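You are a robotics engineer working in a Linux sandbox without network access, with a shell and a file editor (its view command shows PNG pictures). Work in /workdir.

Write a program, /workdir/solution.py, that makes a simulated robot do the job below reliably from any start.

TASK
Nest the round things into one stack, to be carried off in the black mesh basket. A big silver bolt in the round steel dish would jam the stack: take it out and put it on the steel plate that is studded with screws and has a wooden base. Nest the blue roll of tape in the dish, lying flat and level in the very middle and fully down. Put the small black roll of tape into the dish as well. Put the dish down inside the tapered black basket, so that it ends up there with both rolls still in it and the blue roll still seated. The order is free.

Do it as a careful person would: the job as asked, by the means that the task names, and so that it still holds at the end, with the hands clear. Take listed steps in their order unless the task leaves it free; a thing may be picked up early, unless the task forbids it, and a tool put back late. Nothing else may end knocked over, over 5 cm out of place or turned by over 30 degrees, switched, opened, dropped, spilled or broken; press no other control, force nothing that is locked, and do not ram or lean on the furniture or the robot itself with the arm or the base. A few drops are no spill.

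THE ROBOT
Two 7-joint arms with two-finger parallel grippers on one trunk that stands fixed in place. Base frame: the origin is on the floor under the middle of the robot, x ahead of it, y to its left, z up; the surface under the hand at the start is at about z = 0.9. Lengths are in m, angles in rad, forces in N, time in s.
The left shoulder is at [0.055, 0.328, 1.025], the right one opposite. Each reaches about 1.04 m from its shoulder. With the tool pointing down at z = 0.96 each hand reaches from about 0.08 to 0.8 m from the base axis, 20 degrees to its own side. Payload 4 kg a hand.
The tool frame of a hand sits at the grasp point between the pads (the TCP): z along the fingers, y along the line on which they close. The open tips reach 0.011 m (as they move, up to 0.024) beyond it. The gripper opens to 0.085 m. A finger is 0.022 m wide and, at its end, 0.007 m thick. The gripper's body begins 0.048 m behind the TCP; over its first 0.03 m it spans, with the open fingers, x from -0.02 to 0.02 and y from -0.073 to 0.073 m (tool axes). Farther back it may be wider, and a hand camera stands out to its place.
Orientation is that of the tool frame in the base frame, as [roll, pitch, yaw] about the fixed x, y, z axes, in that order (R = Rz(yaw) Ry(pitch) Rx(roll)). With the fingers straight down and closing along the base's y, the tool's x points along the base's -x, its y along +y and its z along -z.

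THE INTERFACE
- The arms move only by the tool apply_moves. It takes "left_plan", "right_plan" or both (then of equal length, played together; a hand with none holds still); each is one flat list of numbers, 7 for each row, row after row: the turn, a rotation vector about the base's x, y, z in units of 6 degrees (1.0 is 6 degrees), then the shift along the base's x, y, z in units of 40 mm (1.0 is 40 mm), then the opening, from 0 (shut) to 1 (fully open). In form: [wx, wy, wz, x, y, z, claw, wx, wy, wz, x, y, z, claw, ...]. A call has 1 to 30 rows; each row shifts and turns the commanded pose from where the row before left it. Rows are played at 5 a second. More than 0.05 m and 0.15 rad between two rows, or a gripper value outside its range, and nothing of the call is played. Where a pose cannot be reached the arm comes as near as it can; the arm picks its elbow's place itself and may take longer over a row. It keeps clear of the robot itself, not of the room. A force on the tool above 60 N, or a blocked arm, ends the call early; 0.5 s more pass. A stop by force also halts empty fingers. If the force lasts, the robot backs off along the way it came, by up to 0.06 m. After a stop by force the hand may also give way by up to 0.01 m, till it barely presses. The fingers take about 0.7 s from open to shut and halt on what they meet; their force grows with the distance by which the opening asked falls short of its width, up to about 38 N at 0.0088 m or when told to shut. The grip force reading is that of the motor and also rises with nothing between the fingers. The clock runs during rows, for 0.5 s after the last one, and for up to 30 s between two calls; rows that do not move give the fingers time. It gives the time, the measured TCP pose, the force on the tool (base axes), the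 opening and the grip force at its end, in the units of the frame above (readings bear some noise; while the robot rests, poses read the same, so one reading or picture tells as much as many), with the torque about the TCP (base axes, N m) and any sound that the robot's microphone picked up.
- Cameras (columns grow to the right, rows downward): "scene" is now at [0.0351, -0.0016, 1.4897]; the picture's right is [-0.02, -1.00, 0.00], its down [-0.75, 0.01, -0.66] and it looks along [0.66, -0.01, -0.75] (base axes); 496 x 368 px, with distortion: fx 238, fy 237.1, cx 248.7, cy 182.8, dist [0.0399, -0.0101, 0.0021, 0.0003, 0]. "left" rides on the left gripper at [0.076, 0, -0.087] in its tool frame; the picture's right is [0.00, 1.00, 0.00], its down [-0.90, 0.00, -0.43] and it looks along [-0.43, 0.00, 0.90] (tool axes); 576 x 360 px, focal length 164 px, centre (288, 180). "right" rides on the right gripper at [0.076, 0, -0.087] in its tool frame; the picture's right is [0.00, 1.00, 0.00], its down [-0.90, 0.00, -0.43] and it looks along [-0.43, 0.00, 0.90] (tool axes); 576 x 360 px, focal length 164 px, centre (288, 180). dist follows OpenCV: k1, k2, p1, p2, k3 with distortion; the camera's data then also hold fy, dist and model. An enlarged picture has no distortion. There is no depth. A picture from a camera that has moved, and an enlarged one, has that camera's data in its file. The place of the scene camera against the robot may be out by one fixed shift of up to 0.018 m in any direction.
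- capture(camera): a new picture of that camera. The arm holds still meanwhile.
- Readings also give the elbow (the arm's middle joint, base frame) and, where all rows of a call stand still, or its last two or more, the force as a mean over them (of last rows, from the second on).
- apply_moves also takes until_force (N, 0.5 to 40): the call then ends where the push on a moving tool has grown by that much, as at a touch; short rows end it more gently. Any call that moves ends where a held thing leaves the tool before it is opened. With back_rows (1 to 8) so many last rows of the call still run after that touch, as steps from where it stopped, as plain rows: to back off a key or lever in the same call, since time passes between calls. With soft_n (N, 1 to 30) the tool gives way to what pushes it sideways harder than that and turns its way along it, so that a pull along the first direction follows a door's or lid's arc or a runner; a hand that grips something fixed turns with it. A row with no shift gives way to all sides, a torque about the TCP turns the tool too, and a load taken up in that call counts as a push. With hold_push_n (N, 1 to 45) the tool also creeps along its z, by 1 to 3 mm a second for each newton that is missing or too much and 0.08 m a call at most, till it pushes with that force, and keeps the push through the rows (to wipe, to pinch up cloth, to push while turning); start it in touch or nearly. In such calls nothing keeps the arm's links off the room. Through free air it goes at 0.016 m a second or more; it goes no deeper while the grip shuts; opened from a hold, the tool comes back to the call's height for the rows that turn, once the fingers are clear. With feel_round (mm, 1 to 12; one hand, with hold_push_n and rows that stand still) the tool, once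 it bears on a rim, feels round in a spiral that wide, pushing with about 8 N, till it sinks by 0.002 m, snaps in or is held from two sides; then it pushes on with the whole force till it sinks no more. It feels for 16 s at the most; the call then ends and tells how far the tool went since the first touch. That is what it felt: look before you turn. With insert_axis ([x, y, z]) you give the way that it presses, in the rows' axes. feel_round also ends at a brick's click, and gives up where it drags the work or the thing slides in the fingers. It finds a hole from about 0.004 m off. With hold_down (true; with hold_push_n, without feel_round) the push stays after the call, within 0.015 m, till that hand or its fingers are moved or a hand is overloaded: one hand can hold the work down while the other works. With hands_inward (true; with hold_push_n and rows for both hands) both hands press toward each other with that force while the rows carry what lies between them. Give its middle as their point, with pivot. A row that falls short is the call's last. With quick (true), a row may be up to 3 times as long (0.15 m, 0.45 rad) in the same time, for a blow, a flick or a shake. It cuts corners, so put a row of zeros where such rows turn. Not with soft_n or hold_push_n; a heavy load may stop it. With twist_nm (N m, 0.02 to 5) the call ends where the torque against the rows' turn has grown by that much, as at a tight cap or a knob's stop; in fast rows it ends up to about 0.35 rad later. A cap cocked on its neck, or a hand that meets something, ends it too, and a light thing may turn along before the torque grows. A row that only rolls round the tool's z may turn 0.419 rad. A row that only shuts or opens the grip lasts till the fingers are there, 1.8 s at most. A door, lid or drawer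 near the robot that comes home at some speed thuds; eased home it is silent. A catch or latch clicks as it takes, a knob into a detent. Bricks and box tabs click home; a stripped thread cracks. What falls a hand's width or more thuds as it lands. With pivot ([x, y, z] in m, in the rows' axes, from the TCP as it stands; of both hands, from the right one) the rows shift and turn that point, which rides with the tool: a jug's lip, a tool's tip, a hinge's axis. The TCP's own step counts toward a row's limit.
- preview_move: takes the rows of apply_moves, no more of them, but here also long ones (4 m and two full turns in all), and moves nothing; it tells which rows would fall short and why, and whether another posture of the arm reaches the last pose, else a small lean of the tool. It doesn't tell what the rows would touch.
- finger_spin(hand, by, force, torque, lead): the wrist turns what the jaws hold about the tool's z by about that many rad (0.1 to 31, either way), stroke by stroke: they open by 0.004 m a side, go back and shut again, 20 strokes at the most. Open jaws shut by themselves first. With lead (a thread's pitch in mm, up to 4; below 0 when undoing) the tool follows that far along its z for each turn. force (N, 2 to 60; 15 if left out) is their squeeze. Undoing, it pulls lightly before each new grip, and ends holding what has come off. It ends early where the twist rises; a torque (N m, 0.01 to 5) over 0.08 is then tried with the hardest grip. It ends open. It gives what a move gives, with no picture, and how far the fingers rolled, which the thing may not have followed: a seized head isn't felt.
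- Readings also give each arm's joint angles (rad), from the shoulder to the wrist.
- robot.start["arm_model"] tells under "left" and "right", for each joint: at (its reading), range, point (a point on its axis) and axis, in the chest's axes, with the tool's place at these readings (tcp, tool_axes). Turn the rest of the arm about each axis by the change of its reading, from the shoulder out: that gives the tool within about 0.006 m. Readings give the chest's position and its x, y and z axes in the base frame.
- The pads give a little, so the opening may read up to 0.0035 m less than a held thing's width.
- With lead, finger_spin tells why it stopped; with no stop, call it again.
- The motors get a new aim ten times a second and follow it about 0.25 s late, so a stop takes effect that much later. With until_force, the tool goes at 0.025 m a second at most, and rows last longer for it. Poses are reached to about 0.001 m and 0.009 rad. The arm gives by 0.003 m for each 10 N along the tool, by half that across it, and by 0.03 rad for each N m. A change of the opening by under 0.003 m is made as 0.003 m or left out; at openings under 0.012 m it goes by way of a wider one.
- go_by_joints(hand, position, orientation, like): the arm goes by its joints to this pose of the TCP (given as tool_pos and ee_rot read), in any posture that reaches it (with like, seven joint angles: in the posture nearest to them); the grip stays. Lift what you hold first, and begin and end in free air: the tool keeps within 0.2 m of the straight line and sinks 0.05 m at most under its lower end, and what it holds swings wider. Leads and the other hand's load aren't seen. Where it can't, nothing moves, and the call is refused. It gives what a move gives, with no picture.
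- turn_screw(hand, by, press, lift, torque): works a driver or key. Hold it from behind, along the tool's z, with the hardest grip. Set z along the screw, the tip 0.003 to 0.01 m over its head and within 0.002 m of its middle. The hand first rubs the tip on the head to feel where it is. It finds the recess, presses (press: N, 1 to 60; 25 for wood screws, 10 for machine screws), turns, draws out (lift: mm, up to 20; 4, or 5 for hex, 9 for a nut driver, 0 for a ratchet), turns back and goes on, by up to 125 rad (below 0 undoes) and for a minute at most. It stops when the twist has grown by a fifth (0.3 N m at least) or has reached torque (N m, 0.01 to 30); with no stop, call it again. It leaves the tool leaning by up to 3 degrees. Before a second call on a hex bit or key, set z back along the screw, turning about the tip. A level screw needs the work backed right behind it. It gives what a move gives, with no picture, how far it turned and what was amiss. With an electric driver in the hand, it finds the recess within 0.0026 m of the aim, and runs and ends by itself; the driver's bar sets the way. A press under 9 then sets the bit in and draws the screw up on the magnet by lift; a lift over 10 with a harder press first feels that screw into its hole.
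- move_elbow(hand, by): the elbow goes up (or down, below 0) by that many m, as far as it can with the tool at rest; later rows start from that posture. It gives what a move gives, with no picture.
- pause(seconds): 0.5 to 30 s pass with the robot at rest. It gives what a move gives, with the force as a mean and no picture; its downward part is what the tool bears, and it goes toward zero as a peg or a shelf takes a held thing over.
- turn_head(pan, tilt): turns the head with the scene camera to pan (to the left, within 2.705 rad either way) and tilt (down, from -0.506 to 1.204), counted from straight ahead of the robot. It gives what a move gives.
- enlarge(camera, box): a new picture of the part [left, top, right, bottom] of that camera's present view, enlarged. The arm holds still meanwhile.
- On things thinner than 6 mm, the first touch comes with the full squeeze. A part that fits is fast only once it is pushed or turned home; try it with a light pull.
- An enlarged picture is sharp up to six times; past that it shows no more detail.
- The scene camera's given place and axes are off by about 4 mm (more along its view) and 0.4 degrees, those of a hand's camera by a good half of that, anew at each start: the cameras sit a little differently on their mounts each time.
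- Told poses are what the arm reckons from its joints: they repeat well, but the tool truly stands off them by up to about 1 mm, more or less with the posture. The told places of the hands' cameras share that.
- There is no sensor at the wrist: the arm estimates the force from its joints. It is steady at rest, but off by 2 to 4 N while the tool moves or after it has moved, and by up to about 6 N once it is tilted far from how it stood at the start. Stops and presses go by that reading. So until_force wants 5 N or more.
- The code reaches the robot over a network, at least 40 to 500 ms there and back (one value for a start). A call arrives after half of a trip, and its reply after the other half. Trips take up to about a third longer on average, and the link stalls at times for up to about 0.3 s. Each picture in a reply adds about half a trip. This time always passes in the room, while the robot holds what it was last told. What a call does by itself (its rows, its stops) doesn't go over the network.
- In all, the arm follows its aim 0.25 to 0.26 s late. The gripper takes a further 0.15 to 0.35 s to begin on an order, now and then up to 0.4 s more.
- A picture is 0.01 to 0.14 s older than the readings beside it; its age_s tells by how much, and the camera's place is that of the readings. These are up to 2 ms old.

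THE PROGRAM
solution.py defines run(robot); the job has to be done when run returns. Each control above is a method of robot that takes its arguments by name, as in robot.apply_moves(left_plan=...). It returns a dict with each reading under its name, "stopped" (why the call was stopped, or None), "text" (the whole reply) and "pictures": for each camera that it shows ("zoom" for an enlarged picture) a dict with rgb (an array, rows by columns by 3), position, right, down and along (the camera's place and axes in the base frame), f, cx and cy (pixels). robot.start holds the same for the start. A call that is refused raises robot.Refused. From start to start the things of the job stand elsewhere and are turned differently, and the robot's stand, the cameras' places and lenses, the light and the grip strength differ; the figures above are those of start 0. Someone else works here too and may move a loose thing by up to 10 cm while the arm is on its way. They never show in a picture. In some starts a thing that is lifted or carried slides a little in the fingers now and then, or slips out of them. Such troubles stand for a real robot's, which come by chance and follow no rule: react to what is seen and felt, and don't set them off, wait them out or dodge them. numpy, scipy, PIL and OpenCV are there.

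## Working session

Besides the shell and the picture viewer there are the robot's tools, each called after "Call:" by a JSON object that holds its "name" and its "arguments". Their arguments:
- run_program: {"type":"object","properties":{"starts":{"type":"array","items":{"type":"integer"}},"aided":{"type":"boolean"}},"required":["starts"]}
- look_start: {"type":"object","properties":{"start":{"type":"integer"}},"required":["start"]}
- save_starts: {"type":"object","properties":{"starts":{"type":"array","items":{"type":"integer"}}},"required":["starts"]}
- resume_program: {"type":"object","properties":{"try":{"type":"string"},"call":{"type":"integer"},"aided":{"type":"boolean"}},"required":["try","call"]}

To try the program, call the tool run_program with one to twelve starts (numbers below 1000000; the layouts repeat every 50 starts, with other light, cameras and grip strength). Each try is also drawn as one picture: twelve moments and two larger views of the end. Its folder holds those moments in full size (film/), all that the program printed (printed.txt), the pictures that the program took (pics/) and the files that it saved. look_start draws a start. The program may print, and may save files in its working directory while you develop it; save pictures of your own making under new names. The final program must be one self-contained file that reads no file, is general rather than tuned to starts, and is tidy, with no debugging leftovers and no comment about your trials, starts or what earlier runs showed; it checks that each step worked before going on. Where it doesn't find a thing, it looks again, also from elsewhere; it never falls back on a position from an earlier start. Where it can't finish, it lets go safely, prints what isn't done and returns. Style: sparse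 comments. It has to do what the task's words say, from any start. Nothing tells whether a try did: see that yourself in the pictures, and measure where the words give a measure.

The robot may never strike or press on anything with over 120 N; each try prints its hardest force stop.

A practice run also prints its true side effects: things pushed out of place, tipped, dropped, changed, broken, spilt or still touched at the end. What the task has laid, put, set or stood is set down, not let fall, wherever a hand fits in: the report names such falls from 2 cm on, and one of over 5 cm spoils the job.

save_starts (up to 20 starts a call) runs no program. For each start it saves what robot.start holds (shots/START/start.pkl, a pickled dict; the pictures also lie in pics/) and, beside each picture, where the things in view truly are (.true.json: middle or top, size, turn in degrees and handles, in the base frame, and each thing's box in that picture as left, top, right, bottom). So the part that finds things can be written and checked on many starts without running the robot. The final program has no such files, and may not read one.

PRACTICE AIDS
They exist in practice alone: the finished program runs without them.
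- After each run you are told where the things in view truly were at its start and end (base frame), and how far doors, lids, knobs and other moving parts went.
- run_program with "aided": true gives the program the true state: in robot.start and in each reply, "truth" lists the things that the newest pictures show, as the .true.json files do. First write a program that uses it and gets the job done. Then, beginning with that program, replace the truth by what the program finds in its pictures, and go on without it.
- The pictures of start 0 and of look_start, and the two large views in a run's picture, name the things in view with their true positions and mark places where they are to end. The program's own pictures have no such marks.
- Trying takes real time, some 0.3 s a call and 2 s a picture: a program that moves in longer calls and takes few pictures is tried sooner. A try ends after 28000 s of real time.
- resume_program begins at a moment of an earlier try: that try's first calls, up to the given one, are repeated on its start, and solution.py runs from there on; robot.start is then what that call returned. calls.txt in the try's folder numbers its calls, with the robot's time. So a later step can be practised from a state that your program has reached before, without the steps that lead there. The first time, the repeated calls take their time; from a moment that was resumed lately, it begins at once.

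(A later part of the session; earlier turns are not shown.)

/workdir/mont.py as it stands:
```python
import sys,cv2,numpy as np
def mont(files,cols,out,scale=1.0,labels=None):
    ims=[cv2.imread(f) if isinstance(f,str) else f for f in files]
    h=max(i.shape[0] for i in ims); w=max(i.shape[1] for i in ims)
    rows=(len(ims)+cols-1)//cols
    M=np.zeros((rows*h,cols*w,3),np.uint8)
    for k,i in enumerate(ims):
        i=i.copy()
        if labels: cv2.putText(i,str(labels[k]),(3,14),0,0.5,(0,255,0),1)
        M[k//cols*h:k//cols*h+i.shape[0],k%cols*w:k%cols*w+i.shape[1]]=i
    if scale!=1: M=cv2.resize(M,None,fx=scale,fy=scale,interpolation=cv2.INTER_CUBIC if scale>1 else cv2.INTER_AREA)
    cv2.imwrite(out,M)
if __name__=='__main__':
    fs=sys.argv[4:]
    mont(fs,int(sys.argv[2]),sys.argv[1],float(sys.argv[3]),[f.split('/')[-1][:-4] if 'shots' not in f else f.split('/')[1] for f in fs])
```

Call:
{"name": "run_program", "arguments": {"starts": [41,44,47], "aided": true}}

```text
start 41: the program ran to its end; ended at 515 s after 248 calls; force stops 0; side effects: bolt was dropped, not set down; ten millimetre bolt was let fall 6 cm into its place; picture: runs/034_start41/film.png
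truly, at the start (base frame, m): ten millimetre bolt middle [0.63, 0.09, 0.923], turned 90.0 degrees; steel test plate middle [0.265, 0.149, 0.916], turned 36.0 degrees; masking tape middle [0.795, 0.299, 0.912], turned 177.0 degrees; steel parts dish middle [0.63, 0.09, 0.921], turned 90.0 degrees; insulating tape middle [0.763, 0.184, 0.909], turned -160.0 degrees; waste paper basket middle [0.623, -0.199, 1.045], turned -83.0 degrees; gauge spindle middle [0.34, 0.409, 0.937], turned to 0.0 degrees (shut 0.0, open 122.0); red peak hand middle [0.334, 0.402, 0.932], turned to 0.0 degrees (shut 0.0, open 124.0); torque gauge middle [0.34, 0.41, 0.915], turned 90.0 degrees; purple case lid middle [0.333, -0.278, 0.909], turned to 190.6 degrees (shut 0.0, open 191.0); big hex bolt middle [0.298, 0.205, 0.928], turned 36.0 degrees; extension bar middle [0.273, -0.195, 0.932], turned -90.0 degrees; back cover screw middle [0.272, -0.502, 0.941], turned 90.0 degrees; ribbed cross-head bit middle [0.38, -0.161, 0.925], turned 90.0 degrees; hex socket screw middle [0.318, 0.153, 0.928], turned 36.0 degrees; screwdriver set case middle [0.335, -0.176, 0.919], turned 90.0 degrees
truly, at the end (base frame, m): ten millimetre bolt middle [0.259, 0.146, 0.939], turned 35.0 degrees; steel test plate middle [0.265, 0.149, 0.916], turned 36.0 degrees; masking tape middle [0.621, -0.216, 0.93], turned 59.0 degrees; steel parts dish middle [0.621, -0.217, 0.925], turned -22.0 degrees; insulating tape middle [0.619, -0.219, 0.927], turned -137.0 degrees; waste paper basket middle [0.625, -0.212, 1.045], turned -85.0 degrees; front cover screw middle [0.328, -0.598, 0.941], turned 90.0 degrees; box cover plate middle [0.3, -0.55, 0.941], turned 90.0 degrees; die-cast box middle [0.3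, -0.55, 0.92], turned 90.0 degrees; gauge spindle middle [0.34, 0.409, 0.937], turned to 0.0 degrees (shut 0.0, open 122.0); red peak hand middle [0.334, 0.402, 0.932], turned to 0.0 degrees (shut 0.0, open 124.0); sheared bolt head middle [0.47, 0.515, 0.905], turned 105.0 degrees; torque gauge middle [0.34, 0.41, 0.915], turned 90.0 degrees; ten millimetre nut middle [0.55, 0.515, 0.904], turned 90.0 degrees; ten millimetre washer middle [0.58, 0.565, 0.901], turned 115.0 degrees; ratchet screwdriver middle [0.173, -0.369, 0.916], turned -3.0 degrees
truly, parts that move: gauge spindle turns from 0 (shut) to 122 (open) degrees: 0 at the start, 0 to 0 on the way, 0 at the end; red peak hand turns from 0 (shut) to 124 (open) degrees: 0 at the start, 0 to 0 on the way, 0 at the end; purple case lid turns from 0 (shut) to 191 (open) degrees: 190.6 at the start, 190.6 to 190.6 on the way, 190.6 at the end; clear bit cover turns from 0 (shut) to 200 (open) degrees: 200 at the start, 200 to 200 on the way, 200 at the end; ratchet collar turns from -24 (shut) to 24 (open) degrees: -0 at the start, -0 to -0 on the way, -0 at the end; magnetic bit holder turns from 0 (shut) to 360 (open) degrees: -0 at the start, -0 to -0 on the way, -0 at the end
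Setback: forced drop
Setback: forced drop
Setback: forced drop
Done.

start 44: the program ran to its end; ended at 491 s after 248 calls; force stops 0; side effects: bolt was dropped, not set down; insulating tape was dropped, not set down; ten millimetre bolt was let fall 6 cm into its place; insulating tape was let fall 6 cm into its place; picture: runs/034_start44/film.png
truly, at the start (base frame, m): ten millimetre bolt middle [0.63, 0.04, 0.923], turned 90.0 degrees; steel test plate middle [0.502, 0.285, 0.916], turned -80.0 degrees; masking tape middle [0.79, 0.136, 0.912], turned -175.0 degrees; steel parts dish middle [0.63, 0.04, 0.921], turned 90.0 degrees; insulating tape middle [0.782, -0.121, 0.909], turned -157.0 degrees; waste paper basket middle [0.644, -0.408, 1.045], turned 1.0 degrees; gauge spindle middle [0.34, 0.359, 0.937], turned to 0.0 degrees (shut 0.0, open 122.0); red peak hand middle [0.334, 0.352, 0.932], turned to 0.0 degrees (shut 0.0, open 124.0); torque gauge middle [0.34, 0.36, 0.915], turned 90.0 degrees; purple case lid middle [0.333, -0.328, 0.909], turned to 190.6 degrees (shut 0.0, open 191.0); extension bar middle [0.273, -0.245, 0.932], turned -90.0 degrees; hex socket screw middle [0.483, 0.236, 0.928], turned -80.0 degrees; screwdriver set case middle [0.335, -0.226, 0.919], turned 90.0 degrees; seven millimetre socket middle [0.298, -0.217, 0.923], turned 79.0 degrees; hex bit middle [0.426, -0.189, 0.925], turned 90.0 degrees; eight millimetre socket middle [0.298, -0.201, 0.923], turned 116.0 degrees
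truly, at the end (base frame, m): ten millimetre bolt middle [0.501, 0.278, 0.938], turned 103.0 degrees; steel test plate middle [0.502, 0.285, 0.916], turned -80.0 degrees; masking tape middle [0.639, -0.415, 0.93], turned 61.0 degrees; steel parts dish middle [0.639, -0.415, 0.925], turned -37.0 degrees; insulating tape middle [0.64, -0.415, 0.927], turned -150.0 degrees; waste paper basket middle [0.643, -0.412, 1.045], turned 1.0 degrees; slotted screw middle [0.472, 0.295, 0.928], turned -80.0 degrees; ribbed cross-head screw middle [0.466, 0.324, 0.928], turned -80.0 degrees; star screw middle [0.477, 0.265, 0.928], turned -80.0 degrees; hex socket screw middle [0.483, 0.236, 0.928], turned -80.0 degrees; middle hex bolt middle [0.528, 0.29, 0.928], turned -80.0 degrees; small hex bolt middle [0.517, 0.349, 0.927], turned -80.0 degrees; gauge spindle middle [0.34, 0.359, 0.937], turned to 0.0 degrees (shut 0.0, open 122.0); red peak hand middle [0.334, 0.352, 0.932], turned to 0.0 degrees (shut 0.0, open 124.0); big hex bolt middle [0.538, 0.231, 0.928], turned -80.0 degrees; torque gauge middle [0.34, 0.36, 0.915], turned 90.0 degrees
truly, parts that move: gauge spindle turns from 0 (shut) to 122 (open) degrees: 0 at the start, 0 to 0 on the way, 0 at the end; red peak hand turns from 0 (shut) to 124 (open) degrees: 0 at the start, 0 to 0 on the way, 0 at the end; purple case lid turns from 0 (shut) to 191 (open) degrees: 190.6 at the start, 190.6 to 190.6 on the way, 190.6 at the end; ratchet collar turns from -24 (shut) to 24 (open) degrees: -0 at the start, -0 to -0 on the way, -0 at the end; clear bit cover turns from 0 (shut) to 200 (open) degrees: 200 at the start, 200 to 200 on the way, 200 at the end; magnetic bit holder turns from 0 (shut) to 360 (open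) degrees: -0 at the start, -0 to -0 on the way, -0 at the end
Setback: forced drop
Setback: forced drop
Setback: forced drop
Done.

start 47: the program ran to its end; ended at 734 s after 360 calls; force stops 0; side effects: bolt was dropped, not set down; insulating tape was dropped, not set down; ten millimetre bolt was let fall 8 cm into its place; insulating tape was let fall 6 cm into its place; picture: runs/034_start47/film.png
truly, at the start (base frame, m): ten millimetre bolt middle [0.63, 0.14, 0.923], turned 90.0 degrees; steel test plate middle [0.394, 0.254, 0.916], turned -85.0 degrees; masking tape middle [0.825, 0.044, 0.912], turned 59.0 degrees; steel parts dish middle [0.63, 0.14, 0.921], turned 90.0 degrees; insulating tape middle [0.661, 0.272, 0.909], turned 27.0 degrees; waste paper basket middle [0.607, -0.18, 1.045], turned 88.0 degrees; middle hex bolt middle [0.42, 0.256, 0.928], turned -85.0 degrees; gauge spindle middle [0.34, 0.459, 0.937], turned to 0.0 degrees (shut 0.0, open 122.0); red peak hand middle [0.334, 0.452, 0.932], turned to 0.0 degrees (shut 0.0, open 124.0); back cover screw middle [0.272, -0.452, 0.941], turned 90.0 degrees; big hex bolt middle [0.425, 0.197, 0.928], turned -85.0 degrees; purple case lid middle [0.333, -0.228, 0.909], turned to 190.6 degrees (shut 0.0, open 191.0); torque gauge middle [0.34, 0.46, 0.915], turned 90.0 degrees; box cover plate middle [0.3, -0.5, 0.941], turned 90.0 degrees; die-cast box middle [0.3, -0.5, 0.92], turned 90.0 degrees; shaft clip middle [0.298, -0.156, 0.925], slid to -0.0 (shut 0.0, open 0.002)
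truly, at the end (base frame, m): ten millimetre bolt middle [0.394, 0.248, 0.938], turned 101.0 degrees; steel test plate middle [0.394, 0.254, 0.916], turned -85.0 degrees; masking tape middle [0.599, -0.187, 0.93], turned -28.0 degrees; steel parts dish middle [0.598, -0.191, 0.925], turned -31.0 degrees; insulating tape middle [0.597, -0.187, 0.927], turned -32.0 degrees; waste paper basket middle [0.605, -0.186, 1.045], turned 88.0 degrees; slotted screw middle [0.365, 0.266, 0.928], turned -85.0 degrees; ribbed cross-head screw middle [0.362, 0.296, 0.928], turned -85.0 degrees; star screw middle [0.367, 0.237, 0.928], turned -85.0 degrees; hex socket screw middle [0.37, 0.207, 0.928], turned -85.0 degrees; middle hex bolt middle [0.42, 0.256, 0.928], turned -85.0 degrees; small hex bolt middle [0.414, 0.316, 0.927], turned -85.0 degrees; box cover plate middle [0.3, -0.5, 0.941], turned 90.0 degrees; big hex bolt middle [0.425, 0.197, 0.928], turned -85.0 degrees; die-cast box middle [0.3, -0.5, 0.92], turned 90.0 degrees; red peak hand middle [0.334, 0.452, 0.932], turned to 0.0 degrees (shut 0.0, open 124.0)
truly, parts that move: gauge spindle turns from 0 (shut) to 122 (open) degrees: 0 at the start, 0 to 0 on the way, 0 at the end; red peak hand turns from 0 (shut) to 124 (open) degrees: 0 at the start, 0 to 0 on the way, 0 at the end; purple case lid turns from 0 (shut) to 191 (open) degrees: 190.6 at the start, 190.6 to 190.6 on the way, 190.6 at the end; shaft clip slides from 0 (shut) to 2 (open) mm: -0 at the start, -0 to -0 on the way, -0 at the end; clear bit cover turns from 0 (shut) to 200 (open) degrees: 200 at the start, 200 to 200 on the way, 200 at the end; ratchet collar turns from -24 (shut) to 24 (open) degrees: -0 at the start, -0 to -0 on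 the way, -0 at the end
Setback: forced drop
Setback: forced drop
Setback: the fingers did not get hold of the blue roll
Setback: the fingers did not get hold of the blue roll
Setback: the fingers did not get hold of the blue roll
Setback: the fingers did not get hold of the blue roll
Setback: the fingers did not get hold of the blue roll
Setback: the fingers did not get hold of the blue roll
Setback: the fingers did not get hold of the blue roll
Setback: the fingers did not get hold of the blue roll
Setback: the fingers did not get hold of the blue roll
Setback: forced drop
Not done: the blue roll is not seated in the middle of the dish
```

```bash
cd /workdir; grep -vE "basket S|plate S|dish S|check_hold" runs/034_start41/trace.txt | sed -n 3,32p | cut -c1-112; for s in 41 44 47; do echo == $s; grep -E "FORCED|SPREAD|LIFTED|pinch b[lo]" runs/034_start$s/trace.txt | cut -c1-130; done;  grep -vE "basket S|plate S|dish S|check_hold" runs/034_start47/trace.txt | grep -A32 "FORCED blue" | cut -c1-112
```

```text
  27.2 find 4 basket H [ 0.6247 -0.199   0.9   ] 0.51 | err [ 1.7 -0.   0. ] 0
  42.0 stand_off left az 0 tilt 0 o 0.030 price -1.24
  42.0 find 14 bolt [0.629 0.095 0.914] 0.71 | err [-1.  5.  0.] 0
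  42.0 find 15 bolt [0.629 0.096 0.914] 0.72 | err [-1.  6.  0.] 0
  45.2 find 16 bolt [0.629 0.095 0.914] 0.72 | err [-1.  5.  0.] 0
  45.2 find 17 bolt [0.629 0.096 0.914] 0.72 | err [-1.  6.  0.] 0
  48.3 feel left short 0.0003 F [0.2 0.  1.6] o 0.03
  50.1 pinch bolt o 0.0095 31.0
  58.4 stand_off left az 0 tilt 0 o 0.010 price -1.22
  58.4 find 18 plate H [0.2645 0.1497 0.9   ] 0.6 | err [-0.5  0.7  0. ] 0
  60.8 stand_off left az 0 tilt 0 o 0.010 price -1.22
  60.8 find 19 plate H [0.2642 0.1496 0.9   ] 0.6 | err [-0.8  0.6  0. ] 0
  66.0 PRINT Setback: forced drop
  82.8 find 25 bolt [0.2334 0.1331 0.926 ] 0.76 | err [-6.  0. -4.] 1
  82.8 find 26 bolt [0.2335 0.1321 0.926 ] 0.77 | err [-6. -1. -4.] 1
  82.8 find 27 plate H [0.2639 0.1501 0.9   ] 0.77 | err [-1.1  1.1  0. ] 0
  88.6 stand_off left az 0 tilt 0 o 0.030 price -0.69
  88.6 find 28 bolt [0.2315 0.132  0.926 ] 0.75 | err [-8. -1. -4.] 1
  88.6 find 29 bolt [0.2314 0.133  0.926 ] 0.76 | err [-8.  0. -4.] 1
  91.8 find 30 bolt [0.2305 0.132  0.926 ] 0.73 | err [-9. -1. -4.] 1
  91.8 find 31 bolt [0.2305 0.132  0.926 ] 0.73 | err [-9. -1. -4.] 1
  95.0 feel left short 0.0004 F [0.4 1.8 3.7] o 0.03
  96.7 pinch bolt o 0.0095 30.7
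 105.6 stand_off left az 0 tilt 0 o 0.010 price -1.18
 105.6 find 32 plate H [0.2643 0.1501 0.9   ] 0.59 | err [-0.7  1.1  0. ] 0
 111.0 feel left short 0.0031 F [-1.   0.6  5.4] o 0.0095
 116.8 find 33 bolt [0.2627 0.1518 0.926 ] 0.56 | err [ 4.  6. -4.] 1
 116.8 find 34 bolt [0.2619 0.1511 0.926 ] 0.57 | err [ 3.  5. -4.] 4
 137.2 stand_off right az 7 tilt 18 o 0.028 price -1.38
 137.2 find 39 dish H [0.6308 0.0912 0.9017] 0.52 | err [0.8 1.2 1.7] 0
== 41
  50.1 pinch bolt o 0.0095 31.0
  96.7 pinch bolt o 0.0095 30.7
 204.5 pinch blue o 0.0195 30.6
 250.1 pinch blue o 0.0192 30.9
 278.3 FORCED blue [('dish', [0.618, -0.209, 0.925], 0), ('blue', [0.621, -0.205, 0.93], 0)]
 319.3 pinch blue o 0.0192 31.0
 369.3 pinch black o 0.0615 30.6
 416.1 pinch black o 0.0615 30.6
 442.8 FORCED black [('dish', [0.621, -0.217, 0.925], 0), ('black', [0.625, -0.222, 0.927], 0)]
 486.4 SPREAD 0.0213 0.1
 489.0 LIFTED [0.62, -0.218, 0.927] 0 [0.621, -0.216, 0.93]
== 44
  55.0 pinch bolt o 0.0096 40.3
 101.4 pinch bolt o 0.0096 40.7
 206.6 pinch blue o 0.0192 41.0
 251.5 pinch blue o 0.0163 40.3
 279.6 FORCED blue [('dish', [0.637, -0.411, 0.925], 0), ('blue', [0.638, -0.407, 0.93], 0)]
 320.9 pinch blue o 0.0192 40.9
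 376.6 pinch black o 0.0607 40.3
 406.0 pinch black o 0.0611 40.9
 433.0 FORCED black [('dish', [0.639, -0.415, 0.925], 0), ('black', [0.639, -0.415, 0.927], 0)]
 475.6 SPREAD 0.0207 0.1
 478.1 LIFTED [0.639, -0.416, 0.939] 0 [0.639, -0.415, 0.93]
== 47
  50.4 pinch bolt o 0.0096 38.8
  91.3 pinch bolt o 0.0099 38.8
 196.5 pinch blue o 0.0192 39.0
 240.6 pinch blue o 0.0176 38.9
 269.2 FORCED blue [('dish', [0.599, -0.19, 0.925], 0), ('blue', [0.599, -0.186, 0.93], 0)]
 599.4 pinch black o 0.0611 38.7
 647.6 pinch black o 0.0608 38.6
 670.4 FORCED black [('dish', [0.598, -0.191, 0.925], 0), ('black', [0.598, -0.191, 0.927], 0)]
 710.5 SPREAD 0.0208 0.0
 712.9 LIFTED [0.597, -0.187, 0.939] 0 [0.599, -0.187, 0.93]
 269.2 FORCED blue [('dish', [0.599, -0.19, 0.925], 0), ('blue', [0.599, -0.186, 0.93], 0)]
 269.2 PRINT Setback: forced drop
 288.5 find 59 basket H [ 0.6037 -0.1846  0.9   ] 0.46 | err [-1.3  1.4  0. ] 0
 288.5 find 60 blue H [ 0.5979 -0.1854  0.9222] 0.78 | err [-1.1  0.6  4.7] 0
 290.4 find 61 basket H [ 0.6042 -0.1846  0.9   ] 0.47 | err [-0.8  1.4  0. ] 0
 290.4 find 62 dish H [ 0.5973 -0.1891  0.9052] 0.58 | err [-1.7  0.9  1.2] 0
 290.4 find 63 blue H [ 0.5977 -0.1852  0.9187] 0.8 | err [-1.3  0.8  1.2] 0
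 290.4 nest_grasps 0.046 tilt 3 az 72
 295.5 find 64 basket H [ 0.6051 -0.1856  0.9   ] 0.5 | err [0.1 0.4 0. ] 0
 302.0 find 65 blue H [ 0.5987 -0.1856  0.9171] 0.64 | err [-0.3  0.4 -0.4] 0
 306.7 feel right short 0.0065 F [ 2.6  1.1 10.7] o 0.0285
 306.7 PRINT Setback: the fingers did not get hold of the blue roll
 322.6 find 68 basket H [ 0.6038 -0.1851  0.9   ] 0.46 | err [-1.2  0.9  0. ] 0
 322.6 find 69 blue H [ 0.5982 -0.1853  0.9216] 0.78 | err [-0.8  0.7  4.1] 0
 324.4 find 70 basket H [ 0.6037 -0.1851  0.9   ] 0.46 | err [-1.3  0.9  0. ] 0
 324.4 find 71 dish H [ 0.5971 -0.1894  0.9049] 0.58 | err [-1.9  0.6  0.9] 0
 324.4 find 72 blue H [ 0.5978 -0.1858  0.9186] 0.8 | err [-1.2  0.2  1.1] 0
 324.4 nest_grasps 0.046 tilt 3 az 72
 328.4 find 73 basket H [ 0.6049 -0.1861  0.9   ] 0.5 | err [-0.1 -0.1  0. ] 0
 334.9 find 74 blue H [ 0.599  -0.1857  0.917 ] 0.63 | err [-0.   0.3 -0.5] 0
 339.6 feel right short 0.0065 F [ 2.5 -0.9 10.6] o 0.0285
 339.6 PRINT Setback: the fingers did not get hold of the blue roll
 355.5 find 77 basket H [ 0.604  -0.1849  0.9   ] 0.46 | err [-1.   1.1  0. ] 0
 355.5 find 78 blue H [ 0.5982 -0.1855  0.9222] 0.78 | err [-0.8  1.5  4.7] 0
 357.3 find 79 basket H [ 0.604  -0.1847  0.9   ] 0.46 | err [-1.   1.3  0. ] 0
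 357.3 find 80 dish H [ 0.5971 -0.1891  0.9056] 0.59 | err [-1.9  0.9  1.6] 0
 357.3 find 81 blue H [ 0.5977 -0.1854  0.9184] 0.81 | err [-1.3  1.6  0.9] 0
 357.3 nest_grasps 0.046 tilt 3 az 76
 361.3 find 82 basket H [ 0.6051 -0.1861  0.9   ] 0.5 | err [ 0.1 -0.1  0. ] 0
 367.8 find 83 blue H [ 0.599  -0.1857  0.9175] 0.63 | err [-0.   1.3 -0. ] 0
 372.5 feel right short 0.0071 F [ 2.9 -0.5 11.2] o 0.0285
 372.5 PRINT Setback: the fingers did not get hold of the blue roll
 388.4 find 86 basket H [ 0.6038 -0.1849  0.9   ] 0.46 | err [-1.2  1.1  0. ] 0
```

```bash
cd /workdir; tail -52 runs/032_start48/calls.txt | head -40 | awk '{printf "%s:%s:%s ",$1,$2,substr($4,1,5)}'; P=runs/032_start48/pics; python3 mont.py v/a.png 4 0.66 $(ls $P/*.png | tail -20 | head -12)
```

```text
124:281.4:apply 125:283.7:go_by 126:283.9:enlar 127:284.3:enlar 128:284.8:enlar 129:287.7:apply 130:293.4:apply 131:293.6:enlar 132:296.4:apply 133:296.6:enlar 134:299.2:apply 135:299.4:enlar 136:302.1:apply 137:304.0:apply 138:307.3:apply 139:309.0:apply 140:312.2:apply 141:317.3:apply 142:319.4:apply 143:322.7:apply 144:325.1:apply 145:327.4:apply 146:332.8:apply 147:339.4:apply 148:340.9:apply 149:341.1:enlar 150:343.8:apply 151:344.0:enlar 152:346.5:apply 153:348.4:apply 154:351.4:apply 155:358.0:apply 156:358.2:enlar 157:364.3:apply 158:366.0:pause 159:368.7:apply 160:368.9:enlar 161:373.2:apply 162:373.4:enlar 163:373.7:enlar 
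```

View /workdir/v/a.png

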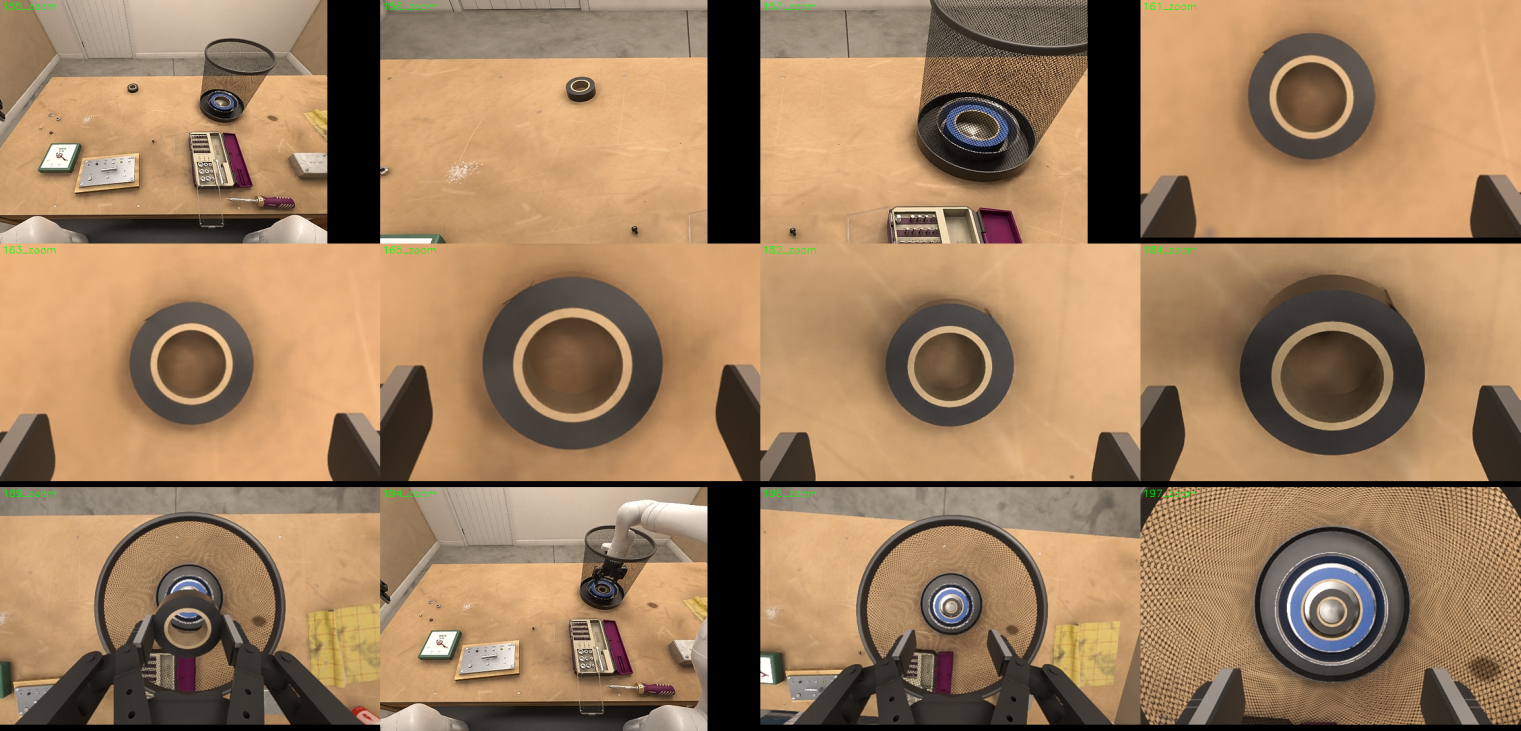

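```bash
cd /workdir; ls; wc -l src/*.py; cat mk.sh
```

```text
__pycache__
args.txt
bds.py
bolt_ds.pkl
ds.py
e1.py
e2.py
e3.py
ed.py
ex
fb.py
fb2.py
fb3.py
fb3s.py
fb4.py
fb5.py
fb6.py
fb7.py
fb8.py
fbn.py
fbv.py
fg.py
final_v1.py
k0.py
k1.py
lg.py
lg2.py
mk.sh
mont.py
nds.py
neg_ds.pkl
ov.py
ov2.py
pics
pl.py
prof.py
runs
scene_ds.pkl
shots
solution.py
src
src_bak1
src_bak2
start0
t10.py
t11.py
t12.py
t13.py
t14.py
t15.py
t16.py
t17.py
t18.py
t19.py
t3.py
t4.py
t5.py
t6.py
t7.py
t8.py
t9.py
t_map.py
t_plan.py
t_plan2.py
tab.py
v
vf.py
vq.py
vr.py
vs.py
vt.py
   99 src/a_base.py
  384 src/b_plan.py
  232 src/c_cam.py
  157 src/d_arm.py
  673 src/e_job.py
 1545 total
cat src/a_base.py src/b_plan.py src/c_cam.py > k1.py
cat src/a_base.py src/b_plan.py src/c_cam.py src/d_arm.py src/e_job.py > solution.py
case "$1" in
 truth) echo "USE_TRUTH=True" >> solution.py; cat ex/dev.py >> solution.py;;
 dev) echo "USE_TRUTH=False" >> solution.py; cat ex/dev.py >> solution.py;;
 final) ;;
 *) cat $1 >> solution.py;;
esac
python3 -m py_compile solution.py
```

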